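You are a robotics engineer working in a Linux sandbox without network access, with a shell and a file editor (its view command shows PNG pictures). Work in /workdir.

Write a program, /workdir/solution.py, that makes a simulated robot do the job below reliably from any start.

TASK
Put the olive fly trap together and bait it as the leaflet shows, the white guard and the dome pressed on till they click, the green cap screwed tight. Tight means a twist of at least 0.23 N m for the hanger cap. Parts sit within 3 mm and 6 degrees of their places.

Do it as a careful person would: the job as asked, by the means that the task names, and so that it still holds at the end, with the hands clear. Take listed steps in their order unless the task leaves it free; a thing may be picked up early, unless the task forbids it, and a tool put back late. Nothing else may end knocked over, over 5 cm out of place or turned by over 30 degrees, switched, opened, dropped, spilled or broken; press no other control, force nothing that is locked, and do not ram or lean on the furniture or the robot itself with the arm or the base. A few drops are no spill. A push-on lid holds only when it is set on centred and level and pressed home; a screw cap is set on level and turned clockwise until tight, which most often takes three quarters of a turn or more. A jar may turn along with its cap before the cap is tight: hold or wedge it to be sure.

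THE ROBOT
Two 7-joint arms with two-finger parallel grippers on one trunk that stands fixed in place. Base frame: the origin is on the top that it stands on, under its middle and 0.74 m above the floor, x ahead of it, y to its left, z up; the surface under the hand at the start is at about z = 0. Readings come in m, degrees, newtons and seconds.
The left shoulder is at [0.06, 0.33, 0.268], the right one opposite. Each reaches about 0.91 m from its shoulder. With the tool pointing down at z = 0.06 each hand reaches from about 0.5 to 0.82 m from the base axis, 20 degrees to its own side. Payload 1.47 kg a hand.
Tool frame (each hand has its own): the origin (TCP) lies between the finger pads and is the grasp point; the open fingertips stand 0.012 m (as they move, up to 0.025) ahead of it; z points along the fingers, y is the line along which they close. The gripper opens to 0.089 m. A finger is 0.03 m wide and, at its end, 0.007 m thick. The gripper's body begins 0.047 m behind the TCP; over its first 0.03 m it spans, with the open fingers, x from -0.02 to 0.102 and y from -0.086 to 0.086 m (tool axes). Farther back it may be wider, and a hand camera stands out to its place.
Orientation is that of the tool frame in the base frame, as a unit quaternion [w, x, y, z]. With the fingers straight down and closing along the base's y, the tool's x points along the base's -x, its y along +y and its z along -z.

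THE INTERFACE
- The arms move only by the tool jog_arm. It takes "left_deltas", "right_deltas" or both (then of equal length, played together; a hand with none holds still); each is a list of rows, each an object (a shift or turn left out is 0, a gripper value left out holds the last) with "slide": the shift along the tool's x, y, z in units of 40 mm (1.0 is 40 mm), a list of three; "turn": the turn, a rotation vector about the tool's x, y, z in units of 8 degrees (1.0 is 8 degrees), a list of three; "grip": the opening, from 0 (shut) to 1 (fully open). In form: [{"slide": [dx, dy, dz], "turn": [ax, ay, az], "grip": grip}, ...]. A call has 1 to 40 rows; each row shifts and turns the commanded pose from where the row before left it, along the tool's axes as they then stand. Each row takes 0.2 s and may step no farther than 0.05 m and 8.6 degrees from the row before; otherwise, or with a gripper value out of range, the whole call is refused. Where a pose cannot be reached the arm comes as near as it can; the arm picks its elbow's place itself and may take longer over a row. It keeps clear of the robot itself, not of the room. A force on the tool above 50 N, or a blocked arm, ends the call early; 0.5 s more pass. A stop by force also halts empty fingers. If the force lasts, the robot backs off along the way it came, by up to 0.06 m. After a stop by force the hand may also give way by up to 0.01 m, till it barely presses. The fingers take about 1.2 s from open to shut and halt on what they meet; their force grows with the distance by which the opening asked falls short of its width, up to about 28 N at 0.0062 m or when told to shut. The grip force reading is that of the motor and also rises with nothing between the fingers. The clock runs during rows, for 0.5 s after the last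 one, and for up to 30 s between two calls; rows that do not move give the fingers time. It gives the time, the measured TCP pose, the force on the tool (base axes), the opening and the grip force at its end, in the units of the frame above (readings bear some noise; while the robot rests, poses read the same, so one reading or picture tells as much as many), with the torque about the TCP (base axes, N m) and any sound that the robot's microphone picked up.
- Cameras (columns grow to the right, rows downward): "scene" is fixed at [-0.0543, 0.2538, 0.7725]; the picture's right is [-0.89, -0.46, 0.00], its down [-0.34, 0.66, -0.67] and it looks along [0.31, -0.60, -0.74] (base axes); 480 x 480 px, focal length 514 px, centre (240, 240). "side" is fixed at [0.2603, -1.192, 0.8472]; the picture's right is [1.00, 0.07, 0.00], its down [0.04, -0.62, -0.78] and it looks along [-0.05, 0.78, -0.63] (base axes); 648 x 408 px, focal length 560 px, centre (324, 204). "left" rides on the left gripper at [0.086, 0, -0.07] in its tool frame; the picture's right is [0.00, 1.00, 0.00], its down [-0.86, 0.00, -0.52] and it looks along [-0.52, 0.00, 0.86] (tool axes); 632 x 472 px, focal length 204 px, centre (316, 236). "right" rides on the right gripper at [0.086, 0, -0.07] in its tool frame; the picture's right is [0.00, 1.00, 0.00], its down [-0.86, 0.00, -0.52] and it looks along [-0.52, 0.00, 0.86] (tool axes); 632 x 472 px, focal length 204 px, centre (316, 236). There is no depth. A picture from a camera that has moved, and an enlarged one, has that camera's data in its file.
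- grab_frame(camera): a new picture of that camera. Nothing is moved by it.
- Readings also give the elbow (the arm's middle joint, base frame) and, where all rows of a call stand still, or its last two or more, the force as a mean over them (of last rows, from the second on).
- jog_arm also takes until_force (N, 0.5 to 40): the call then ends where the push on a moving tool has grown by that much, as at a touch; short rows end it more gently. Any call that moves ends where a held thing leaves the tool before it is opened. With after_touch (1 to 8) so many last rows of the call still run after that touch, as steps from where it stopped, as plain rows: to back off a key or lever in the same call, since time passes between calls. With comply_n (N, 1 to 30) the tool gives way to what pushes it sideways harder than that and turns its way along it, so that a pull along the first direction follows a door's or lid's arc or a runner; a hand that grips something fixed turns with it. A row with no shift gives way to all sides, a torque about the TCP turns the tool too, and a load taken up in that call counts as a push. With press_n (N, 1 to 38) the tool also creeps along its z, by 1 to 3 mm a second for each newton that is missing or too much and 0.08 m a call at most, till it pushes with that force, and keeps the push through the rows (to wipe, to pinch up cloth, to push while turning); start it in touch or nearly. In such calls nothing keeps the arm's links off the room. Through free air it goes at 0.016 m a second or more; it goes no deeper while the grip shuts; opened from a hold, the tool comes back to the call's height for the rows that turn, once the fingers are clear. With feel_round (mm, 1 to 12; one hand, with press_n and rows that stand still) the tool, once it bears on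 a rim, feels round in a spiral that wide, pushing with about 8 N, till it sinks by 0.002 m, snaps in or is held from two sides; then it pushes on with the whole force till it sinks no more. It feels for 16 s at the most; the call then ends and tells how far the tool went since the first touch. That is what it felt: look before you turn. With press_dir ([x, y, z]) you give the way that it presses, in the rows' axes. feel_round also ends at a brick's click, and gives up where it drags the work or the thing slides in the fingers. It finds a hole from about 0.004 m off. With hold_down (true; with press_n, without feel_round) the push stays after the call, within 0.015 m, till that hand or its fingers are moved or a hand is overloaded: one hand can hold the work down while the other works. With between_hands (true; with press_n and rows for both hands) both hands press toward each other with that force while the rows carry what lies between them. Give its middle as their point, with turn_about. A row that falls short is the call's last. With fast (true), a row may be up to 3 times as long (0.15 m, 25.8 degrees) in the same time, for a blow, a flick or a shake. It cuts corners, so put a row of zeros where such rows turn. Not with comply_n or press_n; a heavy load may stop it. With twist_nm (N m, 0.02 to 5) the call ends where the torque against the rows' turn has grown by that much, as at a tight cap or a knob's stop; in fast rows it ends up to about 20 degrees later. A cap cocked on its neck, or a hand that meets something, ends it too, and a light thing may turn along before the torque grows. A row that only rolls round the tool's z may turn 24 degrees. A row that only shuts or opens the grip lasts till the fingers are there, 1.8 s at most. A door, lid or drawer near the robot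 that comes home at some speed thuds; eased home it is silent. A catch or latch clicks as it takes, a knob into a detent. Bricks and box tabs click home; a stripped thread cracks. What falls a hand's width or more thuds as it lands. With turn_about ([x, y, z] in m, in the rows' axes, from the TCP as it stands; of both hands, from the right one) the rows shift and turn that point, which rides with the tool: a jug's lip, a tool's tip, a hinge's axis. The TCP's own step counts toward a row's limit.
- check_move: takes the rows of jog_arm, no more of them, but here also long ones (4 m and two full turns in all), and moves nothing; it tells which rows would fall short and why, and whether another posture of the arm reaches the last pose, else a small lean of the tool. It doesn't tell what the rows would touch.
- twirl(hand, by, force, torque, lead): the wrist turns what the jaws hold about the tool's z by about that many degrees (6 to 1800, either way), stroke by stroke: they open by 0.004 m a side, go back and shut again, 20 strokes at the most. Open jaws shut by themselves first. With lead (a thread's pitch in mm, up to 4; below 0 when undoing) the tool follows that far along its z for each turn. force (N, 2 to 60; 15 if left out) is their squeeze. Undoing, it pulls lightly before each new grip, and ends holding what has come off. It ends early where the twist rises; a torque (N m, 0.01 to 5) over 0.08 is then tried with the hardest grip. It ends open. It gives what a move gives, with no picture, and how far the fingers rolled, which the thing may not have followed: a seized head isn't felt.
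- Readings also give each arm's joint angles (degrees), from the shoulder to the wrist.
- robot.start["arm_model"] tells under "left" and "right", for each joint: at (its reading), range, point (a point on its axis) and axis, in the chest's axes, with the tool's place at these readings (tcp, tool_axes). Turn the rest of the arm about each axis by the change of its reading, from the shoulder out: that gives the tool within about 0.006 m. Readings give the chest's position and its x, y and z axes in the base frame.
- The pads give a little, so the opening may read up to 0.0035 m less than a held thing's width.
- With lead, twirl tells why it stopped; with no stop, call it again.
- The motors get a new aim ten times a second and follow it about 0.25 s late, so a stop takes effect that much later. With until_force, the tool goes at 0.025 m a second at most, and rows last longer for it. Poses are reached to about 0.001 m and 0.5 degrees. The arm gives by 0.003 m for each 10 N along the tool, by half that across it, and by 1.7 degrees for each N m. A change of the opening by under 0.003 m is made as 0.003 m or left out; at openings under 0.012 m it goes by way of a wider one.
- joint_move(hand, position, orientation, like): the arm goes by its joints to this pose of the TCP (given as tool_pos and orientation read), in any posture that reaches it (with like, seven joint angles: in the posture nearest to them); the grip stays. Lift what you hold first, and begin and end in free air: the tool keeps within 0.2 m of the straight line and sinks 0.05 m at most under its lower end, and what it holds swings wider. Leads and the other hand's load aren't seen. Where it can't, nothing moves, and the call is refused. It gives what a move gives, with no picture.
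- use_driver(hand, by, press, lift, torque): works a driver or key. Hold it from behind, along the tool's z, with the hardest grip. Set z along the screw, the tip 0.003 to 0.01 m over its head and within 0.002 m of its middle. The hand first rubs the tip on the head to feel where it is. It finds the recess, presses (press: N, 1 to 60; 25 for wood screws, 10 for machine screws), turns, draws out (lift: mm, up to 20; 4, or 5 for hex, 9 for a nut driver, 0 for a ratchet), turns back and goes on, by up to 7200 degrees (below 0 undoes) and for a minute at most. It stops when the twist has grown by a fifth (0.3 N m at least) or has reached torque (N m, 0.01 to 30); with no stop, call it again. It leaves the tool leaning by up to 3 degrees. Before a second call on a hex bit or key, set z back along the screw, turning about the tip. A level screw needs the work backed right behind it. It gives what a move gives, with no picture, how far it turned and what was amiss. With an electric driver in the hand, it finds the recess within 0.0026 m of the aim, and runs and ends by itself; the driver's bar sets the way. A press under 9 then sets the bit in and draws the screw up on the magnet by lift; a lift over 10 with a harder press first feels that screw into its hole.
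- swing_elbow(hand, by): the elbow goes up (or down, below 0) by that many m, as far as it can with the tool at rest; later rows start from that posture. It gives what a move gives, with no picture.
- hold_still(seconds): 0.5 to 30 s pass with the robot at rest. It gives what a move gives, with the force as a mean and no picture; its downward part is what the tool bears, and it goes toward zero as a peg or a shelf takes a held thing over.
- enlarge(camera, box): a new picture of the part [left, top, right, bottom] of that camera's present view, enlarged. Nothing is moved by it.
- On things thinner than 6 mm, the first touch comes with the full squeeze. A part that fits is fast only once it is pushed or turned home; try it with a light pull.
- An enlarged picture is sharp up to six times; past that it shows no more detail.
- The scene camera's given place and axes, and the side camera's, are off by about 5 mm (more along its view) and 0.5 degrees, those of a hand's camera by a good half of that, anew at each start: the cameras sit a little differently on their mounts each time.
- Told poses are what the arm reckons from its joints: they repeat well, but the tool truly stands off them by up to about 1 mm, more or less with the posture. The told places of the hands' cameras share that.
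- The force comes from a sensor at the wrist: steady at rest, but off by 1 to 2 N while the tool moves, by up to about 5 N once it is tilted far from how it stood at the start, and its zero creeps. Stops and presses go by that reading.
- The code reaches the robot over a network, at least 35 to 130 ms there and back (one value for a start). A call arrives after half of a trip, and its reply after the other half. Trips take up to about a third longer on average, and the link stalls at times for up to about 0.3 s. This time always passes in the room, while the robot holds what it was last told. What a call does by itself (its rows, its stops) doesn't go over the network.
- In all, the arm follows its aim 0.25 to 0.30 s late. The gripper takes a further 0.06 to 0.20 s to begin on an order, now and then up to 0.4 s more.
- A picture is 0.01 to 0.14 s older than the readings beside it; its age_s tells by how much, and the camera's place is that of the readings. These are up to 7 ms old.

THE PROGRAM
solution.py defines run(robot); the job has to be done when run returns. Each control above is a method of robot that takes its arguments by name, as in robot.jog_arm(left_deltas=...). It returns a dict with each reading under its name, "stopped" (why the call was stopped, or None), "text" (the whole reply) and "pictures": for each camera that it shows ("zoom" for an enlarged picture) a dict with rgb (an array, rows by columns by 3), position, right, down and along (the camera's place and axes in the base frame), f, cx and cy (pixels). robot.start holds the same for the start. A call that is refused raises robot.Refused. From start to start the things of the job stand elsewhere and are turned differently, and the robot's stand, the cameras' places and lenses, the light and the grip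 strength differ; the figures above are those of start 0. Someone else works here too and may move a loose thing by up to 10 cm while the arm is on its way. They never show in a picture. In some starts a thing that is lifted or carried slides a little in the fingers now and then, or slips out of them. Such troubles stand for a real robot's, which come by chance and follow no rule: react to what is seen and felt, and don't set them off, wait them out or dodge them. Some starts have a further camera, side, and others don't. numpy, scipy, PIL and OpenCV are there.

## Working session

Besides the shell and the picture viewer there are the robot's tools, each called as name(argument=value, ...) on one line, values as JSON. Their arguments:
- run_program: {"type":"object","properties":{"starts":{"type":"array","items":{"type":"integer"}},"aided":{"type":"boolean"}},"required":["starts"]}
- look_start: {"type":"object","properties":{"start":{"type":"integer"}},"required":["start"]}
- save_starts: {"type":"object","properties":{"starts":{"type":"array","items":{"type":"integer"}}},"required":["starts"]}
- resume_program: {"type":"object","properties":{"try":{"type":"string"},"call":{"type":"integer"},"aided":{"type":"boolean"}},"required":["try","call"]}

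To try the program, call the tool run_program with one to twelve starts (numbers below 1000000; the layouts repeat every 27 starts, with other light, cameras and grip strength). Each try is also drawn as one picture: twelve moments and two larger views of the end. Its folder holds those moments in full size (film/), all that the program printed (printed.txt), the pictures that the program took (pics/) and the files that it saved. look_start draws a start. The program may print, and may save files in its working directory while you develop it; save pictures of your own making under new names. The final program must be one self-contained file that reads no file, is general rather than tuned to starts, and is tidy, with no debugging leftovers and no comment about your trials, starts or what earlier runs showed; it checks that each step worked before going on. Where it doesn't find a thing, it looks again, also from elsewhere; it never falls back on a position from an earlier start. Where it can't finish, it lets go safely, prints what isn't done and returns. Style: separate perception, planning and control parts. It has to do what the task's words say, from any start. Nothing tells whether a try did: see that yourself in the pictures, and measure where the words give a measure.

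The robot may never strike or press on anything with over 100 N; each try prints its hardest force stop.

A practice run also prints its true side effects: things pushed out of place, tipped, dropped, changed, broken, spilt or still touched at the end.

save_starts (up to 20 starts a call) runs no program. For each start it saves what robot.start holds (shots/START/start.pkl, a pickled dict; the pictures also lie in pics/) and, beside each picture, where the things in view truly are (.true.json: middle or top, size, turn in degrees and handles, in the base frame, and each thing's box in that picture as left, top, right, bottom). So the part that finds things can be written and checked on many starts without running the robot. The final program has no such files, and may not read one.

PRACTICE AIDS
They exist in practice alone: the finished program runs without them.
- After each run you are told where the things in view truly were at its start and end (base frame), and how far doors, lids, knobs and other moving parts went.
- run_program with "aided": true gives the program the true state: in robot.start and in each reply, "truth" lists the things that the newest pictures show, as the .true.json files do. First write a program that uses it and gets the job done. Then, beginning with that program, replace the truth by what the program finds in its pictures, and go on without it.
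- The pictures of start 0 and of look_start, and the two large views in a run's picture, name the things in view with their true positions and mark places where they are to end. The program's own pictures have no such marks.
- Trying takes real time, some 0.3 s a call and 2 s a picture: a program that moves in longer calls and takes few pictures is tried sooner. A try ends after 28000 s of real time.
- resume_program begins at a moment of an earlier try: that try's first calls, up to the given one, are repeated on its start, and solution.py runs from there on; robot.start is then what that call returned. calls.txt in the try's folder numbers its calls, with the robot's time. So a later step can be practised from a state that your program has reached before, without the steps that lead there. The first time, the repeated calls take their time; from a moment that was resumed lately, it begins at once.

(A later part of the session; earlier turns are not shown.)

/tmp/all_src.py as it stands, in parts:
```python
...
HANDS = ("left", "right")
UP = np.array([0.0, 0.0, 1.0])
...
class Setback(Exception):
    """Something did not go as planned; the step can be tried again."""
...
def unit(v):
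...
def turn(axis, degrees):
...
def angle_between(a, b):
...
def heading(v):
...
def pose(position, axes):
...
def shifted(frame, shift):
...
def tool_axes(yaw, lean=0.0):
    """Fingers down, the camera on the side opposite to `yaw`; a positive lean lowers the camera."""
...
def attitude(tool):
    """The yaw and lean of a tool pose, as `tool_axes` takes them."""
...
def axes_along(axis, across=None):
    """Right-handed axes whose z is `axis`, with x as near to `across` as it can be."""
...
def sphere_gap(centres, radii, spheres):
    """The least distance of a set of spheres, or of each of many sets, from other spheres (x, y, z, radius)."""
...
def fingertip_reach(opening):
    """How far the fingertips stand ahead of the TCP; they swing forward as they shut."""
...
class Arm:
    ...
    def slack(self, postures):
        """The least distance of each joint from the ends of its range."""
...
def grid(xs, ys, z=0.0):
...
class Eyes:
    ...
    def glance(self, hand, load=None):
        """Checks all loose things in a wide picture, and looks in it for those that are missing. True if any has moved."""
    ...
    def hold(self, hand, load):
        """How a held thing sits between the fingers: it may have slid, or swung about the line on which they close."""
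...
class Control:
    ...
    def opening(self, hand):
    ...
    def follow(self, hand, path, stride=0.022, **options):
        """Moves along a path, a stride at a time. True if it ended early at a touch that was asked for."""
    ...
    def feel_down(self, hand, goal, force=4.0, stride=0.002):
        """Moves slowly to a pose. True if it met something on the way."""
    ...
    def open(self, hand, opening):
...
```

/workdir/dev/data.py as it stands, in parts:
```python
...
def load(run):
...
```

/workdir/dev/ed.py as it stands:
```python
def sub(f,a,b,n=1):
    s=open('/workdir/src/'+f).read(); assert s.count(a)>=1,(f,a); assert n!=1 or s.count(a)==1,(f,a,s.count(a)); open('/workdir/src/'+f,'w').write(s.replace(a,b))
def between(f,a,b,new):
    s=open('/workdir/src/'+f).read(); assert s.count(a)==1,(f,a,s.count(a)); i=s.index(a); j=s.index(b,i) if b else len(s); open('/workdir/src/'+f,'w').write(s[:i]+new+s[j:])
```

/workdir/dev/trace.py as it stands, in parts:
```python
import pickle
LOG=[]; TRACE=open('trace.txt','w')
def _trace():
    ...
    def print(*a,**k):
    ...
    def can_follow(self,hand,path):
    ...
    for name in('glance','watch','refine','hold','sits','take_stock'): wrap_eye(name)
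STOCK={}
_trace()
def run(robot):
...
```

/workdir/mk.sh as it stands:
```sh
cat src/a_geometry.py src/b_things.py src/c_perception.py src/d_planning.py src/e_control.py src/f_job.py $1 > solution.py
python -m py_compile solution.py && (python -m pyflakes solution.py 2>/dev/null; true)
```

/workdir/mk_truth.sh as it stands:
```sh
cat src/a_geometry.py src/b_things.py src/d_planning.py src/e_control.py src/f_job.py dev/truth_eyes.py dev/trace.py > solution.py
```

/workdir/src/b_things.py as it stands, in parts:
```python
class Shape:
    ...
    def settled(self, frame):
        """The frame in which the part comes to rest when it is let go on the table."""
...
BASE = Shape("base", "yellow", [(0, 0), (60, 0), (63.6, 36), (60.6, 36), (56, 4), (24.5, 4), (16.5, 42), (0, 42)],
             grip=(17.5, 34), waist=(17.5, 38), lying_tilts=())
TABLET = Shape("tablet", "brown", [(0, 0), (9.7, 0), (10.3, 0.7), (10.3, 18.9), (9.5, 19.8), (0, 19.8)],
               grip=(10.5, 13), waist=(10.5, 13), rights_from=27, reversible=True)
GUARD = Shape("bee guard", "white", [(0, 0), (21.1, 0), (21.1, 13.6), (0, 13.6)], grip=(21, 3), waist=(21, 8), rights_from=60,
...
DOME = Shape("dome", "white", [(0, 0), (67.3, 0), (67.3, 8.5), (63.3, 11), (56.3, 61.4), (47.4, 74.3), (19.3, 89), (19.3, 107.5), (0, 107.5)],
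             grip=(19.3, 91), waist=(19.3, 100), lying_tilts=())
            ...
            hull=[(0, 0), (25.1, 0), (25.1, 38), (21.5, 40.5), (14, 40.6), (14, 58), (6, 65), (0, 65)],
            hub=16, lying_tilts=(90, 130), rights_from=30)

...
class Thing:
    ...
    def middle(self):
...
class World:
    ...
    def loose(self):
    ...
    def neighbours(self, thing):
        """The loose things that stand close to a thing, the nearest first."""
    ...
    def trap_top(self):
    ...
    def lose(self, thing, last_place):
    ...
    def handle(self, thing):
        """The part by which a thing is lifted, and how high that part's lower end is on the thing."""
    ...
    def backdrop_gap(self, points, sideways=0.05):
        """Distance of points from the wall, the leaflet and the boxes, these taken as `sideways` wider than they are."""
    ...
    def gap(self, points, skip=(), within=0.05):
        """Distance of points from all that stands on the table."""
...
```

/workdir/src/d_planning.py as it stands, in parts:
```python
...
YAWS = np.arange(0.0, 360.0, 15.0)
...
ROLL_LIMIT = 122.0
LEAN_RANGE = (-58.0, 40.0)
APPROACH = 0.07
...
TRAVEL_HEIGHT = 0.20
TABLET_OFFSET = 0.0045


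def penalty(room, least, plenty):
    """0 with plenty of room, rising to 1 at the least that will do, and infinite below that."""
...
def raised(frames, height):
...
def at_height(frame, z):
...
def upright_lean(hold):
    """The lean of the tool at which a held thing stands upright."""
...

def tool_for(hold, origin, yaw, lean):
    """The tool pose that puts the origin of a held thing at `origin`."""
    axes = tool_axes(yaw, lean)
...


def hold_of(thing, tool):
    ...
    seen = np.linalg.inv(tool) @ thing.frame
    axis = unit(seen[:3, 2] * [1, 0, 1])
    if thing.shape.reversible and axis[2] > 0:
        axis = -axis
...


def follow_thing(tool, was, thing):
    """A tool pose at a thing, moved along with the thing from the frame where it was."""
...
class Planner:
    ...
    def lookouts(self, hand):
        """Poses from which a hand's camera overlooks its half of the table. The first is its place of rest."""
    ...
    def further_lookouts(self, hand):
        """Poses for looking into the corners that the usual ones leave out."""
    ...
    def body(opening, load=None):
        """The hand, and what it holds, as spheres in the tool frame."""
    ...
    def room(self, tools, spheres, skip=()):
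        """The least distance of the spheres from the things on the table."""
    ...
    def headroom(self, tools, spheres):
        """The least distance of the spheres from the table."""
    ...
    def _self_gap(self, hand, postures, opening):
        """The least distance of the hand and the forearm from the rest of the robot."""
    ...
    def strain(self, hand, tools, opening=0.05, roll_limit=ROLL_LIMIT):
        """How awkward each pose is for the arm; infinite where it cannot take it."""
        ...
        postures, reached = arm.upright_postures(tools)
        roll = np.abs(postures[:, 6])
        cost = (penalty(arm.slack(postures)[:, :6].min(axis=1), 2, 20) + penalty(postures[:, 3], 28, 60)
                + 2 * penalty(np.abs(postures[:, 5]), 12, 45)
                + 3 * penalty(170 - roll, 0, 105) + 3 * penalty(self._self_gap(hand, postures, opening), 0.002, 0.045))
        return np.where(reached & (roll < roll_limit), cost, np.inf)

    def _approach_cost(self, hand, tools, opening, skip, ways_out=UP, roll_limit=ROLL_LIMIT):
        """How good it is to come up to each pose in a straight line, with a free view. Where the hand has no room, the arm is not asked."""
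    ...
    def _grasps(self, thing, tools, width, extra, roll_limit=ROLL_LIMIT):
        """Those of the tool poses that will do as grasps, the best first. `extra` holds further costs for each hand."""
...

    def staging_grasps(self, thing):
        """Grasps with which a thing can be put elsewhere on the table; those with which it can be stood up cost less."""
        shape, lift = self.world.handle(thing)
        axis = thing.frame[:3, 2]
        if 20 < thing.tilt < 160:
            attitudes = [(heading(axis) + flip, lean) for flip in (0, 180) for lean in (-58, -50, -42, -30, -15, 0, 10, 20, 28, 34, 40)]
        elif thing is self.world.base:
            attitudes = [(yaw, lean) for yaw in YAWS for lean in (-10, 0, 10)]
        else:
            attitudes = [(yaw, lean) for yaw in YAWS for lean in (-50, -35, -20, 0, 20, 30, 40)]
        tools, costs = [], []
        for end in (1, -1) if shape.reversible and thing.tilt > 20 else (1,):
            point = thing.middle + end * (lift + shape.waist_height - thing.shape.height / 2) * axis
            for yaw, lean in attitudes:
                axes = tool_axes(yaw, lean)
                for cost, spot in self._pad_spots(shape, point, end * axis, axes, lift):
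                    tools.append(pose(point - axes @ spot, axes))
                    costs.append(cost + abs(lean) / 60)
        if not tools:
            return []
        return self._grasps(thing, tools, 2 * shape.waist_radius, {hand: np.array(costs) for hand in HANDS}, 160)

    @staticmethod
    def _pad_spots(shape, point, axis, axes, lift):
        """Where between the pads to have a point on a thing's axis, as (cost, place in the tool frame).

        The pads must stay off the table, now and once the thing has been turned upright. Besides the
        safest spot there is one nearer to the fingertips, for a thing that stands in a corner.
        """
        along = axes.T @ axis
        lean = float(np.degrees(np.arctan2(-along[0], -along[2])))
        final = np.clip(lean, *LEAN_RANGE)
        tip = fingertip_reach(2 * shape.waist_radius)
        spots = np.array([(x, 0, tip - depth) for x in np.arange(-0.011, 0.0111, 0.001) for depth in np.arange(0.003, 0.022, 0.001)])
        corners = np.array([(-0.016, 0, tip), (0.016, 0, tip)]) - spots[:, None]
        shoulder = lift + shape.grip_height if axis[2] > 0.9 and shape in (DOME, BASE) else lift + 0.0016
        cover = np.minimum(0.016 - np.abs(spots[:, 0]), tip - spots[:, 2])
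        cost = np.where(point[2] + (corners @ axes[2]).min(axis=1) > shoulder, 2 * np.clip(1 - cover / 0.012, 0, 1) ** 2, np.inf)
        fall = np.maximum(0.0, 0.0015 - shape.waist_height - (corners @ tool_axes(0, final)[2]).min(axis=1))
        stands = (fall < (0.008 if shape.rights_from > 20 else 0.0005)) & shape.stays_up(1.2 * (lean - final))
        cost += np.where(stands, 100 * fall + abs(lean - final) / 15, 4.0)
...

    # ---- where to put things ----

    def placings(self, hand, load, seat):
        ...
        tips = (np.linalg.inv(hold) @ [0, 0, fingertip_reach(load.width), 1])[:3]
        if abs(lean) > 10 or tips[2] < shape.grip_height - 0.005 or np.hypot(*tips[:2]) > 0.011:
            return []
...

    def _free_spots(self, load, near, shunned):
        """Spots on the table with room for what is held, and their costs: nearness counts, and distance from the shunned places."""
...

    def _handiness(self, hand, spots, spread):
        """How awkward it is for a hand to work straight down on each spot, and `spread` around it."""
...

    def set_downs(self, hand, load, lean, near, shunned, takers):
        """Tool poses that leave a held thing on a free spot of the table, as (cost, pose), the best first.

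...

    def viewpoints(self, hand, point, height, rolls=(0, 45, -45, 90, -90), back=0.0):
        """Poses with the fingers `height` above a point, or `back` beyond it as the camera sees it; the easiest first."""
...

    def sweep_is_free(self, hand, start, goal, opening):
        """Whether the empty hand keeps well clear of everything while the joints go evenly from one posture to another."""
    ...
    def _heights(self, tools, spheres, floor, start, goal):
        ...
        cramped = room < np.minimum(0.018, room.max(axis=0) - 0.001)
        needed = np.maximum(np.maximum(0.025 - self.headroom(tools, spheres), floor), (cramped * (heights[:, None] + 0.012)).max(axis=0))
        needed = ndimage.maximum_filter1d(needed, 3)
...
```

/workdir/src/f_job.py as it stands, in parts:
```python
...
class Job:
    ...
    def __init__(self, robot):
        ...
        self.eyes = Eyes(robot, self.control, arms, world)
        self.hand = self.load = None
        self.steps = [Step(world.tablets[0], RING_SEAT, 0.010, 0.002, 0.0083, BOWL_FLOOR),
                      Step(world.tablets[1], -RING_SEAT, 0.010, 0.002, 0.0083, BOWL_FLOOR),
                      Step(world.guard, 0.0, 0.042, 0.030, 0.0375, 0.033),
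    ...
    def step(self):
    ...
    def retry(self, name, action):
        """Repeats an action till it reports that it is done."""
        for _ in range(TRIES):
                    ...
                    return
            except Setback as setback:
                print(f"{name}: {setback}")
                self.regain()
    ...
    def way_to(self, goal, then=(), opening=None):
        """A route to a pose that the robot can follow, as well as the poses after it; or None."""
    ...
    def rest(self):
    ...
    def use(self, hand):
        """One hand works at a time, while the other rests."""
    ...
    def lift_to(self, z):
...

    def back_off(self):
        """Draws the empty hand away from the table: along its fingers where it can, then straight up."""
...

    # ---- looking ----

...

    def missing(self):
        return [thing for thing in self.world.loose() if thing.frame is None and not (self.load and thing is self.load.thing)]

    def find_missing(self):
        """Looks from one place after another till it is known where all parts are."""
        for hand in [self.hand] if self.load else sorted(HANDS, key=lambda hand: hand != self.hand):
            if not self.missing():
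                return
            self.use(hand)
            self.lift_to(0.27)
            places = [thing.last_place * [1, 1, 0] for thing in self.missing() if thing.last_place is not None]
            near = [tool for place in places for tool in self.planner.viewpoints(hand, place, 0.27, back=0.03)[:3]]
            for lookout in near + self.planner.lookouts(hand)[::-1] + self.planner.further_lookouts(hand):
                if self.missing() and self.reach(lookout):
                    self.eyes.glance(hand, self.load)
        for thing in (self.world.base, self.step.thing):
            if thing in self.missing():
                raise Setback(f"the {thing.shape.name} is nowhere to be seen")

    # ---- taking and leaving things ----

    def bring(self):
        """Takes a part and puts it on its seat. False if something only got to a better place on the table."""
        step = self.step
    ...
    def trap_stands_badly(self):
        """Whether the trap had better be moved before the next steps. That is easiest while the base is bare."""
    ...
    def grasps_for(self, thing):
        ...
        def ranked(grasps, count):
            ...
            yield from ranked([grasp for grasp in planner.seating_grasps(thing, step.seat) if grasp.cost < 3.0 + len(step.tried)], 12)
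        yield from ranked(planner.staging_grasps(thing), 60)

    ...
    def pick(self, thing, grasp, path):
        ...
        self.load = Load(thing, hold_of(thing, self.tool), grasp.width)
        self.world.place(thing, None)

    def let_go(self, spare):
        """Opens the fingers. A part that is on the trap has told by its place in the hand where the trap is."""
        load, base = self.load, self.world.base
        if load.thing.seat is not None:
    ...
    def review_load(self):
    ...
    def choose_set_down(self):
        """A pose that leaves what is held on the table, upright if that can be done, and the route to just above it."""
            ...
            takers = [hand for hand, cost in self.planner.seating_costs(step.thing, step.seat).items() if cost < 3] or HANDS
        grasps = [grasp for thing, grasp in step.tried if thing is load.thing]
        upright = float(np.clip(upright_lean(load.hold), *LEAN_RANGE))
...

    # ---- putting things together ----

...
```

```bash
cd /workdir && for r in runs/024* runs/025*; do grep -H -B1 "slipped" $r/trace.txt | grep -v "^--" | cut -c1-210 | sed 's/trace.txt//; s/runs.//; s/  */ /g'; done; for s in 2 4 12; do grep "hanger cap at" runs/025_start$s/trace.txt | cut -c1-140 | tail -4; done
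```

```text
025_start10/- 140.0 l set_down<bring<mount p[335.0, 310.7, 56.1] y-207 l 20 w0.0 F[-0.2, 0.0, -0.1] Tz0.00 q3 8 q6 51 q7 -12 stopped in row 8 (left hand): the held thing left the tool; t
025_start10/:tablet: it slipped out of the fingers
025_start10/- 261.4 l line_up<insert<bring p[297.8, -78.0, 139.8] y 73 l 0 w11.5 F[-0.5, 0.0, 0.2] Tz0.01 q3 4 q6 49 q7 -47 stopped in row 5 (left hand): the held thing left the tool; 
025_start10/:dome: it slipped out of the fingers
025_start10/- 279.1 l line_up<insert<bring p[285.8, -68.7, 143.5] y-263 l -0 w10.4 F[-0.6, -0.1, 0.0] Tz0.01 q3 5 q6 49 q7 -22 stopped in row 5 (left hand): the held thing left the tool;
025_start10/:dome: it slipped out of the fingers
025_start10/- 402.8 r set_down<bring<mount p[400.9, 118.9, 65.4] y -75 l-40 w10.4 F[0.0, 0.0, 0.6] Tz0.01 q3 17 q6 30 q7 -117 stopped in row 24 (right hand): the held thing left the tool
025_start10/:hanger cap: it slipped out of the fingers
025_start11/- 203.7 r set_down<bring<mount p[155.2, -108.9, 104.2] y-120 l 30 w21.3 F[-0.5, 0.2, -0.3] Tz-0.01 q3 -2 q6 70 q7 4 stopped in row 10 (right hand): the held thing left the to
025_start11/:bee guard: it slipped out of the fingers
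025_start11/- 394.6 r set_down<bring<mount p[149.5, -546.4, 71.3] y-246 l 13 w0.0 F[-0.3, -1.0, 0.3] Tz0.01 q3 15 q6 49 q7 -5 stopped in row 11 (right hand): the held thing left the tool
025_start11/:hanger cap: it slipped out of the fingers
025_start12/- 129.5 r line_up<insert<bring p[279.4, 214.7, 103.5] y -86 l 0 w0.0 F[0.3, -0.3, 0.1] Tz0.01 q3 7 q6 53 q7 -23 stopped in row 11 (right hand): the held thing left the tool;
025_start12/:tablet: it slipped out of the fingers
025_start12/- 449.0 l line_up<insert<bring p[335.5, 46.7, 86.7] y 76 l -0 w17.2 F[0.3, -0.6, -0.2] Tz0.00 q3 -3 q6 37 q7 -58 stopped in row 11 (left hand): the held thing left the tool;
025_start12/:hanger cap: it slipped out of the fingers
025_start12/- 472.4 l line_up<insert<bring p[334.5, 81.6, 132.1] y 81 l 0 w13.6 F[0.4, -0.6, 0.4] Tz-0.01 q3 -0 q6 45 q7 -56 stopped in row 8 (left hand): the held thing left the tool;
025_start12/:hanger cap: it slipped out of the fingers
025_start2/- 358.4 r set_down<bring<mount p[435.3, -366.0, 126.8] y-237 l 10 w20.5 F[1.0, 0.4, -0.2] Tz0.02 q3 16 q6 53 q7 40 stopped in row 13 (right hand): the held thing left the tool
025_start2/:hanger cap: it slipped out of the fingers
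025_start3/- 121.1 l line_up<insert<bring p[247.4, 39.4, 91.7] y-174 l 0 w0.0 F[0.1, 0.3, -0.4] Tz0.00 q3 -5 q6 37 q7 64 stopped in row 1 (left hand): the held thing left the tool; the 
025_start3/:tablet: it slipped out of the fingers
025_start3/- 149.6 r set_down<bring<mount p[306.1, 153.6, 81.2] y-159 l -0 w0.0 F[0.0, 0.2, 0.0] Tz0.01 q3 4 q6 45 q7 44 stopped in row 10 (right hand): the held thing left the tool; the
025_start3/:tablet: it slipped out of the fingers
025_start3/- 472.2 r set_down<bring<mount p[371.7, -101.3, 64.6] y-168 l-39 w24.8 F[-0.4, -0.4, -0.2] Tz0.04 q3 24 q6 17 q7 143 stopped in row 25 (right hand): the held thing left the to
025_start3/:hanger cap: it slipped out of the fingers
025_start4/- 326.4 r set_down<bring<mount p[357.7, -604.2, 68.8] y 86 l-20 w24.4 F[0.5, 0.5, 0.5] Tz-0.05 q3 -5 q6 24 q7 93 stopped in row 15 (right hand): the held thing left the tool;
025_start4/:hanger cap: it slipped out of the fingers
     #6 take_stock  -> None  base at [214.0, -51.0, 21.0] tilt 0 h -31; dome at [276.0, -248.0, 54.0] tilt 0 h 0; hanger cap at [243.0, -408
     #54 glance  -> True  hanger cap at [451.0, -348.0, 25.0] tilt 90 h -109
     #6 take_stock  -> None  base at [227.0, -80.0, 21.0] tilt 0 h -1; dome at [316.0, -280.0, 54.0] tilt 0 h 0; hanger cap at [380.0, -481.
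     #53 glance  -> True  hanger cap at [424.0, -505.0, 25.0] tilt 90 h -101
     #70 glance  -> True  hanger cap at [361.0, -12.0, 19.0] tilt 0 h 0
     #75 glance  -> True  hanger cap at [314.0, -33.0, 25.0] tilt 90 h 78
     #79 glance  -> True  hanger cap at [316.0, -26.0, 19.0] tilt 0 h 0
     #162 glance  -> True  hanger cap at [178.0, 96.0, 19.0] tilt 0 h 0
```

```bash
cd /workdir && grep -n -m1 "was blocked" runs/025_start5/trace.txt | cut -c1-20; n=$(grep -n -m1 "was blocked" runs/025_start5/trace.txt | cut -d: -f1); sed -n "$((n-22)),$((n+1))p" runs/025_start5/trace.txt | cut -c1-190 | sed 's/  */ /g'; echo; n=$(grep -n -m1 "CANNOT" runs/025_start8/trace.txt | cut -d: -f1); sed -n "$((n-14)),$((n+1))p" runs/025_start8/trace.txt | cut -c1-260 | sed 's/  */ /g'; cat runs/025_start6/printed.txt | tail -5;  cat runs/025_start9/printed.txt | tail -5
```

```text
210:   334.4 r lift_
 #51 hold hanger cap -> same 
 296.5 r set_down<bring<mount p[339.3, -307.4, 50.1] y -90 l 20 w50.0 F[-1.0, 0.2, 1.0] Tz0.05 q3 6 q6 37 q7 -49 
 299.2 r feel_down<set_down<bring p[339.4, -307.4, 34.5] y -90 l 20 w50.0 F[-0.9, 0.6, 1.8] Tz0.04 q3 6 q6 34 q7 -45 stopped in row 11 (right hand): the force on the tool changed by as
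 300.5 r open<let_go<set_down p[339.5, -307.4, 34.4] y -90 l 20 w62.1 F[-0.8, 0.2, 1.3] Tz0.03 q3 6 q6 34 q7 -45 
 302.4 r back_off<set_down<bring p[338.9, -283.3, 100.3] y -90 l 20 w62.1 F[-0.7, 0.4, 1.4] Tz0.04 q3 8 q6 49 q7 -53 
 304.7 r lift_to<back_off<set_down p[338.5, -283.4, 210.1] y -90 l 20 w62.1 F[-0.7, 0.3, 1.2] Tz0.04 q3 6 q6 70 q7 -62 
 308.2 r leap<way_to_grasp<take_something p[339.5, -323.5, 200.5] y 90 l 34 w62.1 F[1.3, -0.4, -1.4] Tz0.09 q3 -2 q6 74 q7 54 
 309.4 r open<pick<take_something p[339.5, -323.4, 200.4] y 90 l 34 w68.0 F[1.1, -0.5, -1.4] Tz0.08 q3 -2 q6 74 q7 54 
 310.2 r pick<take_something<bring p[339.5, -323.4, 200.4] y 90 l 34 w68.0 F[1.0, -0.8, -1.4] Tz0.07 q3 -2 q6 74 q7 54 
 #52 glance -> False 
 312.0 r pick<take_something<bring p[339.2, -323.6, 96.8] y 90 l 34 w68.0 F[1.2, -0.6, -1.1] Tz0.09 q3 -1 q6 56 q7 42 
 #53 watch hanger cap -> False hanger cap [0.6, 1.0, 0.0] turn 0
 312.9 r pick<take_something<bring p[339.7, -322.4, 92.7] y 90 l 34 w68.0 F[1.3, -0.6, -1.1] Tz0.10 q3 -1 q6 55 q7 41 
 316.7 r feel_down<pick<take_something p[340.1, -322.1, 30.9] y 90 l 34 w68.0 F[1.1, -0.2, -0.9] Tz0.08 q3 -1 q6 45 q7 30 
 #54 refine hanger cap -> None 
 317.6 r pick<take_something<bring p[340.1, -322.1, 31.2] y 90 l 34 w68.0 F[1.1, -0.5, -1.4] Tz0.08 q3 -1 q6 45 q7 30 
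 319.6 r shut<pick<take_something p[340.2, -322.1, 31.2] y 90 l 34 w50.0 F[0.9, -0.3, -1.0] Tz0.06 q3 -1 q6 45 q7 30 
 326.4 r set_down<bring<mount p[394.3, -82.5, 47.0] y-150 l-56 w50.0 F[0.4, -2.2, -0.1] Tz0.25 q3 121 q6 -74 q7 65 
 #54 hold hanger cap -> same 
 327.4 r set_down<bring<mount p[394.5, -82.4, 47.5] y-150 l-56 w50.0 F[0.6, -2.0, -0.5] Tz0.25 q3 121 q6 -74 q7 65 
 329.9 r feel_down<set_down<bring p[394.8, -82.3, 32.5] y-150 l-56 w50.0 F[0.2, -1.8, 0.4] Tz0.18 q3 124 q6 -75 q7 66 stopped in row 10 (right hand): the force on the tool changed by a
 331.1 r open<let_go<set_down p[394.8, -82.3, 32.5] y-150 l-56 w62.1 F[0.3, -1.7, 0.0] Tz0.19 q3 124 q6 -75 q7 66 
 334.4 r lift_to<back_off<set_down p[394.7, -82.2, 126.4] y-150 l-56 w62.1 F[0.5, -1.6, -0.1] Tz0.19 q3 134 q6 -57 q7 13 stopped in row 8 (right hand): the arm was blocked (arm near the
hanger cap: the arm stopped in row 8 (right hand): the arm was blocked (arm near the robot's body); the commanded pose is now the measured one

 #25 watch bee guard -> False bee guard [0.2, -0.3, 0.0] turn 0
 #24 glance -> True dome [1.3, -2.2, 0.0] turn 0; bee guard [16.2, -24.2, 0.0] turn 0
bee guard: things are not where they were
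 177.3 l open<pick<take_something p[196.9, -253.0, 199.6] y 31 l-50 w60.2 F[-0.9, -0.1, 0.0] Tz0.03 q3 -6 q6 70 q7 -118 
 185.9 l pick<take_something<bring p[162.2, -103.9, 200.0] y-165 l 40 w60.2 F[-0.9, -0.3, -0.2] Tz0.00 q3 41 q6 70 q7 58 
 188.3 l pick<take_something<bring p[207.9, -296.2, 200.0] y-165 l 40 w60.2 F[-1.0, -0.2, -0.1] Tz0.01 q3 35 q6 75 q7 80 
 #26 glance -> False 
 190.7 l pick<take_something<bring p[183.4, -302.2, 57.3] y-165 l 40 w60.2 F[-0.7, -0.1, 0.0] Tz0.01 q3 34 q6 59 q7 74 
 #27 watch bee guard -> False bee guard [-3.3, -0.6, 0.0] turn 0
 191.6 l pick<take_something<bring p[177.4, -303.8, 53.9] y-165 l 40 w60.2 F[-0.8, -0.3, -0.3] Tz0.00 q3 34 q6 58 q7 74 
 193.8 l feel_down<pick<take_something p[157.8, -308.8, 30.4] y-165 l 40 w60.2 F[-0.7, -0.4, 0.1] Tz0.00 q3 34 q6 54 q7 74 
 #28 refine bee guard -> None 
 194.6 l pick<take_something<bring p[157.9, -308.7, 30.5] y-165 l 40 w60.2 F[-0.7, -0.4, 0.0] Tz-0.01 q3 34 q6 54 q7 74 
 196.6 l shut<pick<take_something p[157.9, -308.7, 30.6] y-165 l 40 w41.9 F[-0.7, -0.2, 0.2] Tz-0.01 q3 34 q6 54 q7 74 
 CANNOT left [ 0.253 -0.192 0.031] [-210. 40.] left hand would fall short: row 1 (row 1: the arm would meet the robot's body; short by 0.016 m and 0.0 degrees; another posture of the arm reaches the last pose)
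 CANNOT left [ 0.282 -0.187 0.031] [-120. 40.] left hand would fall short: row 1 (row 1: the arm would meet the robot's body; short by 0.016 m and 0.0 degrees; another posture of the arm reaches the last pose)
    ~~~~~~~~~~~~~~~~~~~^^
  File "solution.py", line 1771, in take_something
    for thing in [self.world.base] * self.trap_stands_badly() + [part] + self.world.neighbours(part):
                 ~~~~~~~~~~~~~~~~~~^~~~~~~~~~~~~~~~~~~~~~~~~~
TypeError: can't multiply sequence by non-int of type 'numpy.bool'
    ~~~~~~~~~~~~~~~~~~~^^
  File "solution.py", line 1771, in take_something
    for thing in [self.world.base] * self.trap_stands_badly() + [part] + self.world.neighbours(part):
                 ~~~~~~~~~~~~~~~~~~^~~~~~~~~~~~~~~~~~~~~~~~~~
TypeError: can't multiply sequence by non-int of type 'numpy.bool'
```

```bash
cd /workdir && python - <<'E'
exec(open('dev/ed.py').read())
P='d_planning.py'
sub('b_things.py','rights_from=27','rights_from=30')
sub(P,'''def tool_for(hold''','''def tilt_at(hold, lean):
    """How far a held thing is from upright when the tool has this lean."""
    return angle_between(tool_axes(0, lean) @ hold[:3, 2], UP)


def standing_leans(shape, hold):
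    """Leans of the tool from which a thing stands when it is let go, from the one that has it most upright to the mildest."""
    upright = upright_lean(hold)
    leans = np.clip(upright - np.sign(upright) * np.arange(0, min(abs(upright), shape.rights_from) + 1, 15), *LEAN_RANGE)
    return [lean for lean in dict.fromkeys(leans) if tilt_at(hold, lean) < shape.rights_from + 1]


def release_leans(load, taken_at):
    """Groups of leans at which to let go of a thing: best so that it stands, else so that it lies on its side, else as it was taken."""
    shape = load.thing.shape
    on_side = [lean for lean in sorted(range(-50, 41, 5), key=abs) for tilt in shape.lying_tilts[:1] if abs(tilt_at(load.hold, lean) - tilt) < 8]
    return [leans for leans in (standing_leans(shape, load.hold), on_side[:1], [taken_at]) if leans]


def tool_for(hold''')
sub(P,'''    axis = unit(seen[:3, 2] * [1, 0, 1])
''','''    axis = unit(seen[:3, 2] * ([0, 1, 0] if abs(seen[1, 2]) > 0.7 else [1, 0, 1]))
''')
sub(P,'''        cost = (penalty(arm.slack(postures)[:, :6].min(axis=1), 2, 20) + penalty(postures[:, 3], 28, 60)
                + 2 * penalty(np.abs(postures[:, 5]), 12, 45)
                + 3 * penalty(170 - roll, 0, 105) + 3 * penalty(self._self_gap(hand, postures, opening), 0.002, 0.045))''','''        cost = (penalty(arm.slack(postures)[:, :6].min(axis=1), 2, 20) + penalty(elbow, 28, 60) + penalty(170 - elbow, 4, 25)
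                + 2 * penalty(wrist, 12, 45) + 3 * penalty(170 - roll, 0, 105)
                + 3 * penalty(self._self_gap(hand, postures, opening), 0.002, 0.045))''')
sub(P,'        roll = np.abs(postures[:, 6])\n','        elbow, wrist, roll = postures[:, 3], postures[:, 5], np.abs(postures[:, 6])\n')
between(P,'    def staging_grasps(','    # ---- where to put things','''    def staging_grasps(self, thing):
        """Grasps with which a thing can be put elsewhere on the table; those with which it can be stood up on the spot cost least."""
        shape, lift = self.world.handle(thing)
        axis, lies = thing.frame[:3, 2], thing.tilt > 20
        if lies:
            attitudes = [(heading(axis) + flip, lean) for flip in (0, 180) for lean in (-58, -50, -42, -30, -20, -10, 0, 10, 20, 28, 34, 40)]
        elif thing is self.world.base:
            attitudes = [(yaw, lean) for yaw in YAWS for lean in (-10, 0, 10)]
        else:
            attitudes = [(yaw, lean) for yaw in YAWS for lean in (-50, -35, -20, 0, 20, 30, 40)]
        tools, releases, costs = [], [], []
        for end in (1, -1) if shape.reversible and lies else (1,):
            point = thing.middle + end * (lift + shape.waist_height - thing.shape.height / 2) * axis
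            for yaw, lean in attitudes:
                axes = tool_axes(yaw, lean)
                standing = standing_leans(shape, pose([0, 0, 0], axes_along(axes.T @ axis * end)))
                for cost, spot in self._pad_spots(shape, point, axes, lift):
                    tools.append(pose(point - axes @ spot, axes))
                    releases.append(pose(point + 0.01 * UP, tool_axes(yaw, standing[-1] if standing else lean)))
                    costs.append(cost + abs(lean) / 60 + (0.0 if standing else 4.0))
        if not tools:
            return []
        extra = {hand: costs + lies * np.minimum(self.strain(hand, np.array(releases)), 2.5) for hand in HANDS}
        return self._grasps(thing, tools, 2 * shape.waist_radius, extra, 160)

    @staticmethod
    def _pad_spots(shape, point, axes, lift):
        """Where between the pads to have a point on a thing's axis, as (cost, place in the tool frame).

        The pads must stay off the table. Besides the safest spot there is one nearer to the fingertips,
        for a thing that stands in a corner.
        """
        tip = fingertip_reach(2 * shape.waist_radius)
        spots = np.array([(x, 0, tip - depth) for x in np.arange(-0.011, 0.0111, 0.001) for depth in np.arange(0.003, 0.022, 0.001)])
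        corners = np.array([(-0.016, 0, tip), (0.016, 0, tip)]) - spots[:, None]
        shoulder = lift + (shape.grip_height if shape in (DOME, BASE) else 0.0016)
        cover = np.minimum(0.016 - np.abs(spots[:, 0]), tip - spots[:, 2])
        cost = np.where(point[2] + (corners @ axes[2]).min(axis=1) > shoulder, 2 * np.clip(1 - cover / 0.012, 0, 1) ** 2, np.inf)
        cost += 10 * np.abs(spots[:, 0]) + 5 * (tip - spots[:, 2])
        reach = spots @ axes.T @ unit(axes[:, 2] * [1, 1, 0])
        return [(cost[i], spots[i]) for i in {np.argmin(cost), np.argmin(cost - 90 * reach)} if np.isfinite(cost[i])]

    def endwise_grasps(self, thing):
        """Grasps by its two ends, for a thing that has rolled up against something and has no room for a finger beside it."""
        shape, tools, costs = thing.shape, [], []
        for yaw in heading(thing.frame[:3, 2]) + np.array([90, 270]) if abs(thing.tilt - 90) < 15 else ():
            for lean in (-45, -30, -15, 0, 15, 30):
                axes = tool_axes(yaw, lean)
                spots = [(0.0, shape.hub * UP)] if shape.hub else self._pad_spots(shape, thing.middle, axes, 0.0)
                for cost, spot in spots:
                    spot = spot + (fingertip_reach(shape.height) - (0.0 if shape.hub else fingertip_reach(2 * shape.waist_radius))) * UP
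                    tools.append(pose(thing.middle - axes @ spot, axes))
                    costs.append(5.0 + cost + abs(lean) / 60)
        return self._grasps(thing, tools, shape.height, dict.fromkeys(HANDS, np.array(costs)), 160) if tools else []

''')
E
grep -n "_pad_spots" src/*.py
```

```text
src/d_planning.py:249:                for cost, spot in self._pad_spots(shape, point, axes, lift):
src/d_planning.py:259:    def _pad_spots(shape, point, axes, lift):
src/d_planning.py:281:                spots = [(0.0, shape.hub * UP)] if shape.hub else self._pad_spots(shape, thing.middle, axes, 0.0)
```

```bash
cd /workdir && python - <<'E'
exec(open('dev/ed.py').read())
P='d_planning.py'
between(P,'        tools, releases, costs = [], [], []','    # ---- where to put things','''        width, floor = 2 * shape.waist_radius, lift + (shape.grip_height if shape in (DOME, BASE) else PAD_CLEARANCE)
        tools, releases, costs = [], [], []
        for end in (1, -1) if shape.reversible and lies else (1,):
            point = thing.middle + end * (lift + shape.waist_height - thing.shape.height / 2) * axis
            for yaw, lean in attitudes:
                axes = tool_axes(yaw, lean)
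                standing = standing_leans(shape, pose([0, 0, 0], axes_along(end * axis @ axes))) if lies else [lean]
                release = tool_axes(yaw, standing[-1]) if standing else axes
                for cost, spot in self._pad_spots(width, axes, point[2] - floor, release, lift + shape.waist_height - floor):
                    tools.append(pose(point - axes @ spot, axes))
                    releases.append(pose(point + 0.01 * UP, release))
                    costs.append(cost + abs(lean) / 60 + (0.0 if standing else 4.0))
        if not tools:
            return []
        extra = {hand: costs + lies * np.minimum(self.strain(hand, np.array(releases)), 2.5) for hand in HANDS}
        return self._grasps(thing, tools, width, extra, 160)

    def endwise_grasps(self, thing):
        """Grasps by its two ends, for a thing that has rolled up against something and has no room for a finger beside it."""
        shape, tools, costs = thing.shape, [], []
        depth = thing.middle[2] - PAD_CLEARANCE
        beyond_tips = [(0.0, (fingertip_reach(shape.height) + shape.hub) * UP)]
        for yaw in heading(thing.frame[:3, 2]) + np.array([90, 270]) if abs(thing.tilt - 90) < 15 else ():
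            for lean in (-45, -30, -15, 0, 15, 30):
                axes = tool_axes(yaw, lean)
                for cost, spot in beyond_tips if shape.hub else self._pad_spots(shape.height, axes, depth, axes, depth):
                    tools.append(pose(thing.middle - axes @ spot, axes))
                    costs.append(5.0 + cost + abs(lean) / 60)
        return self._grasps(thing, tools, shape.height, dict.fromkeys(HANDS, np.array(costs)), 160) if tools else []

    @staticmethod
    def _pad_spots(width, axes, depth, last_axes, last_depth):
        """Where between the pads to have a point of a thing, as (cost, place in the tool frame).

        The pads may reach `depth` below the point as they take it, and should keep within `last_depth` as they let it go.
        Besides the safest spot there is one nearer to the fingertips, for a thing that stands in a corner.
        """
        tip = fingertip_reach(width)
        spots = np.array([(x, 0, tip - back) for x in np.arange(-0.011, 0.0111, 0.001) for back in np.arange(0.003, 0.022, 0.001)])
        corners = np.array([(-0.016, 0, tip), (0.016, 0, tip)]) - spots[:, None]
        cover = np.minimum(0.016 - np.abs(spots[:, 0]), tip - spots[:, 2])
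        fall = np.maximum(0.0, -last_depth - (corners @ last_axes[2]).min(axis=1))
        cost = np.where((corners @ axes[2]).min(axis=1) > -depth, 2 * np.clip(1 - cover / 0.012, 0, 1) ** 2 + 100 * fall, np.inf)
        reach = spots @ axes.T @ unit(axes[:, 2] * [1, 1, 0])
        return [(cost[i], spots[i]) for i in {np.argmin(cost), np.argmin(cost - 90 * reach)} if np.isfinite(cost[i])]

''')
sub(P,'TABLET_OFFSET = 0.0045\n','TABLET_OFFSET = 0.0045\nPAD_CLEARANCE = 0.0016\n')
sub(P,'''        if abs(lean) > 10 or tips[2]''','''        if abs(lean) > 10 or tilt_at(hold, lean) > 10 or tips[2]''')
between(P,'    def _free_spots(','    def _handiness(','''    def _free_spots(self, load, here, shunned):
        """Spots on the table with room for what is held, and their costs: nearness counts, and distance from the shunned places."""
        spots = grid(np.arange(0.1, 0.52, 0.03), self.world.midline + np.arange(-0.45, 0.46, 0.03)).reshape(-1, 3)
        spots = np.vstack([here * [1, 1, 0], spots])
        probes = spots + [0, 0, 0.02]
        free = np.minimum(self.world.gap(probes, within=0.2), sphere_gap(probes[:, None], 0.03, self.world.stand))
        cost = (2 * penalty(free - load.thing.shape.radius, 0.02, 0.075) + 4 * np.linalg.norm(spots - spots[0], axis=1)
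                + 2 * penalty(self.world.backdrop_gap(probes) - load.thing.shape.radius, 0.035, 0.11))
        for place in shunned:
            cost += 1.5 * np.exp(-(np.linalg.norm((spots - place)[:, :2], axis=1) / 0.06) ** 2)
        return spots[np.isfinite(cost)], cost[np.isfinite(cost)]

''')
between(P,'    def set_downs(','    def viewpoints(','''    def set_downs(self, hand, load, start, leans, shunned, takers):
        """Tool poses with one of these leans that leave a held thing on a free spot, as (cost, pose), the best first.

        From there one of the hands in `takers` must be able to take it from above if it stands,
        and some hand to stand it up if it lies.
        """
        shape = load.thing.shape
        centred, stands = load.hold @ pose(shape.middle, np.eye(3)), tilt_at(load.hold, leans[0]) < shape.rights_from + 1
        spots, spot_costs = self._free_spots(load, (start @ centred)[:3, 3], shunned)
        if stands and len(spots):
            spread = 0.05 if load.thing is self.world.base else 0.0
            spot_costs += 2 * np.min([self._handiness(taker, spots, spread) for taker in takers], axis=0)
        best = [i for i in np.argsort(spot_costs)[:100] if np.isfinite(spot_costs[i])]
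        spheres, tools, costs = self.body(load.width, load), [], []
        for lean in leans:
            attitude_only = pose([0, 0, 0], tool_axes(0, lean))[None]
            lowest = self.headroom(attitude_only, spheres)[0]
            fall = self.headroom(attitude_only, spheres[-len(shape.skin):])[0] - lowest
            for spin in np.arange(-180, 180, 30):
                tools += [at_height(tool_for(centred, spots[i], attitude(start)[0] + spin, lean), -lowest) for i in best]
                costs += list(spot_costs[best] + abs(spin) / 250 + 100 * fall + stands * tilt_at(load.hold, lean) / 40)
        if not tools:
            return []
        tools = np.array(tools)
        cost = costs + self._approach_cost(hand, tools, load.width + 0.012, [], roll_limit=ROLL_LIMIT + 10)
        fit = np.flatnonzero(np.isfinite(cost))
        if not stands and len(fit):
            next_tools = np.array([pose(frame[:3, 3] + 0.008 * UP, tool_axes(heading(frame[:3, 2]) + 180, 34)) for frame in tools[fit] @ centred])
            cost[fit] += 2 * np.min([self._approach_cost(taker, next_tools, 2 * shape.waist_radius + 0.018, []) for taker in HANDS], axis=0)
        return [(cost[i], tools[i]) for i in np.argsort(cost) if np.isfinite(cost[i])]

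''')
sub(P,'0.025 - self.headroom(tools, spheres), floor)','0.02 - self.headroom(tools, spheres), floor)')
sub(P,'''    def sweep_is_free(''','''    def ways_out(self, hand, tool, opening, load):
        """Poses a little way off in free air, the likeliest first: an empty hand backs off along its fingers, a load goes straight up."""
        outward = unit((tool[:3, 3] - self.arms[hand].shoulder) * [1, 1, 0])
        slants = [APPROACH * unit(UP + turn(UP, bearing) @ outward) for bearing in (0, 180, 90, 270)]
        shifts = [0.02 * UP] * bool(load) + [-APPROACH * tool[:3, 2], APPROACH * UP, *slants]
        spheres = self.body(opening, load)
        rooms = [self.room(np.array([shifted(tool, share * shift) for share in np.linspace(0, 1, 6)]), spheres) for shift in shifts]
        return [shifted(tool, shift) for shift, room in zip(shifts, rooms) if room.min() > min(room[0], 0.003) - 0.001]

    def sweep_is_free(''')
J='f_job.py'
between(J,'    def back_off(self):','    # ---- looking ----','''    def back_off(self, failures=0):
        """Draws the hand into free air, by another way after each failure. An empty one then goes up high."""
        hand, control = self.hand, self.control
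        if self.load or failures or self.tool[2, 3] < TRAVEL_HEIGHT - 0.05:
            ways = self.planner.ways_out(hand, self.tool, control.opening(hand), self.load)[failures:]
            goal = next((goal for goal in ways if control.can_follow(hand, [goal])), None)
            if goal is not None:
                control.follow(hand, [goal], 0.015)
        if not self.load:
            self.lift_to(max(TRAVEL_HEIGHT, self.world.trap_top() + 0.05))

    def regain(self):
        """After a setback: notes what was lost, and gets the hand into free air."""
        for failures in range(4) if self.hand else ():
            try:
                if self.load and self.load.thing.seat is not None:
                    self.let_go(0.008)
                elif self.load and not self.control.held[self.hand]:
                    self.world.lose(self.load.thing, self.tool[:3, 3])
                    self.load = None
                return self.back_off(failures)
            except Setback as setback:
                print(f"backing off: {setback}")

    def withdraw(self):
        """Puts down what is held, on a free spot or else where it is, and takes the hands clear."""
        for put_down in [self.set_down] * 2 + [self.release] * 3:
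            try:
                if self.load:
                    put_down()
                return self.rest()
            except Setback as setback:
                print(f"withdrawing: {setback}")
                self.regain()

''')
between(J,'    def missing(self):','    # ---- taking and leaving','''    def missing(self):
        return [thing for thing in self.world.loose() if thing.frame is None and not (self.load and thing is self.load.thing)]

    def wanted(self):
        """The missing parts to look for: those that are needed now, and those that have not been looked for yet."""
        return [thing for thing in self.missing() if thing in (self.world.base, self.step.thing) or thing not in self.sought]

    def find_missing(self):
        """Looks from one place after another till it is known where the parts are."""
        for hand in [self.hand] if self.load else sorted(HANDS, key=lambda hand: hand != self.hand):
            if self.wanted():
                self.use(hand)
                self.lift_to(0.27)
                places = [thing.last_place * [1, 1, 0] for thing in self.wanted() if thing.last_place is not None]
                near = [tool for place in places for tool in self.planner.viewpoints(hand, place, 0.27, back=0.03)[:3]]
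                for lookout in near + self.planner.lookouts(hand)[::-1] + self.planner.further_lookouts(hand):
                    if self.wanted() and self.reach(lookout):
                        self.eyes.glance(hand, self.load)
        self.sought = self.missing()
        for thing in self.wanted():
            raise Setback(f"the {thing.shape.name} is nowhere to be seen")

''')
sub(J,'        self.hand = self.load = None\n','        self.hand = self.load = None\n        self.sought = []\n')
sub(J,'''        for thing in [self.world.base] * self.trap_stands_badly() + [part] + self.world.neighbours(part):''','''        for thing in ([self.world.base] if self.trap_stands_badly() else []) + [part] + self.world.neighbours(part):''')
sub(J,'ranked(planner.staging_grasps(thing), 60)','ranked(planner.staging_grasps(thing) + planner.endwise_grasps(thing), 60)')
sub(J,'''        self.world.place(thing, None)

    def let_go''','''        self.world.place(thing, None)
        if not control.can_follow(hand, [raised(self.tool, 0.03)]):
            control.follow(hand, [follow_thing(entry, was, thing) if False else shifted(self.tool, APPROACH * grasp.way_out)], 0.015)

    def let_go''')
sub(J,'follow_thing(entry, was, thing) if False else ','')
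between(J,'        grasps = [grasp for thing, grasp in step.tried if thing is load.thing]','    # ---- putting things together','''        grasps = [grasp.tool for thing, grasp in step.tried if thing is load.thing]
        taken_at = attitude(grasps[-1])[1]
        for leans in release_leans(load, taken_at):
            righted = tilt_at(load.hold, taken_at) - tilt_at(load.hold, leans[0]) > 25
            shunned = [] if righted else [tool[:3, 3] for tool in grasps]
            for _, tool in self.planner.set_downs(self.hand, load, self.tool, leans, shunned, takers)[:90:3]:
                path = self.way_to(raised(tool, 0.015), [tool])
                if path:
                    return tool, path
        raise Setback("there is no spot to put it down on")

    def set_down(self):
        """Leaves what is held on a free spot of the table."""
        tool, path = self.choose_set_down()
        self.control.follow(self.hand, path)
        planned = self.load.hold
        self.review_load()
        swing = Rotation.from_matrix(self.load.hold[:3, :3] @ planned[:3, :3].T).as_rotvec(degrees=True)[1]
        if abs(swing) > 20:
            raise Setback("it has swung between the fingers")
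        if abs(swing) > 2:
            yaw, lean = attitude(tool)
            self.control.follow(self.hand, [pose(self.tool[:3, 3], tool_axes(yaw, np.clip(lean + swing, *LEAN_RANGE)))])
        self.release()

    def release(self):
        """Lowers what is held till it touches, lets go of it and backs off."""
        thing = self.load.thing
        lowest = self.planner.headroom(self.tool[None], self.planner.body(self.load.width, self.load))[0]
        self.control.feel_down(self.hand, raised(self.tool, -lowest - 0.012))
        self.world.place(thing, thing.shape.settled(self.tool @ self.load.hold))
        self.let_go(0.012)
        self.back_off()

''')
sub(J,'''        """Repeats an action till it reports that it is done."""''','''        """Repeats an action till it reports that it is done. Whatever goes wrong in it counts as a setback."""''')
sub(J,'''            except Setback as setback:
                print(f"{name}: {setback}")''','''            except Exception as setback:
                print(f"{name}: {setback}")''')
s=open('dev/trace.py').read()
if 'traceback' not in s:
    s=s.replace("STOCK={}\n","""    def guard(name):
        f=getattr(Job,name)
        def wrapper(s,*a):
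            try: return f(s,*a)
            except Setback: raise
            except Exception:
                import traceback; print('BUG',traceback.format_exc()); raise
        setattr(Job,name,wrapper)
    guard('mount'); guard('survey')
STOCK={}
""")
    open('dev/trace.py','w').write(s)
E
sh mk.sh dev/trace.py; cat q5.py | head -40; ls q*.py p*.py
```

```text
exec(open('dev/lib.py').read())
d=load('023_start4'); arms=arms_of(d['start']); a=arms['right']
for p,y,l in (((.3649,-.4848,.0283),17,34),((.3649,-.4848,.046),17,34)):
    print(a.upright_postures(pose(p,tool_axes(y,l))[None]))
print(a.low,a.high)
for l in d['log'][56:64]: print(l['tag'],l['tools']['right'][:3,3].round(3),np.round(attitude(l['tools']['right'])),l['joints']['right'])
p1.py
p2.py
p3.py
p4.py
p5.py
p6.py
p7.py
p8.py
q1.py
q2.py
q3.py
q4.py
q5.py
```

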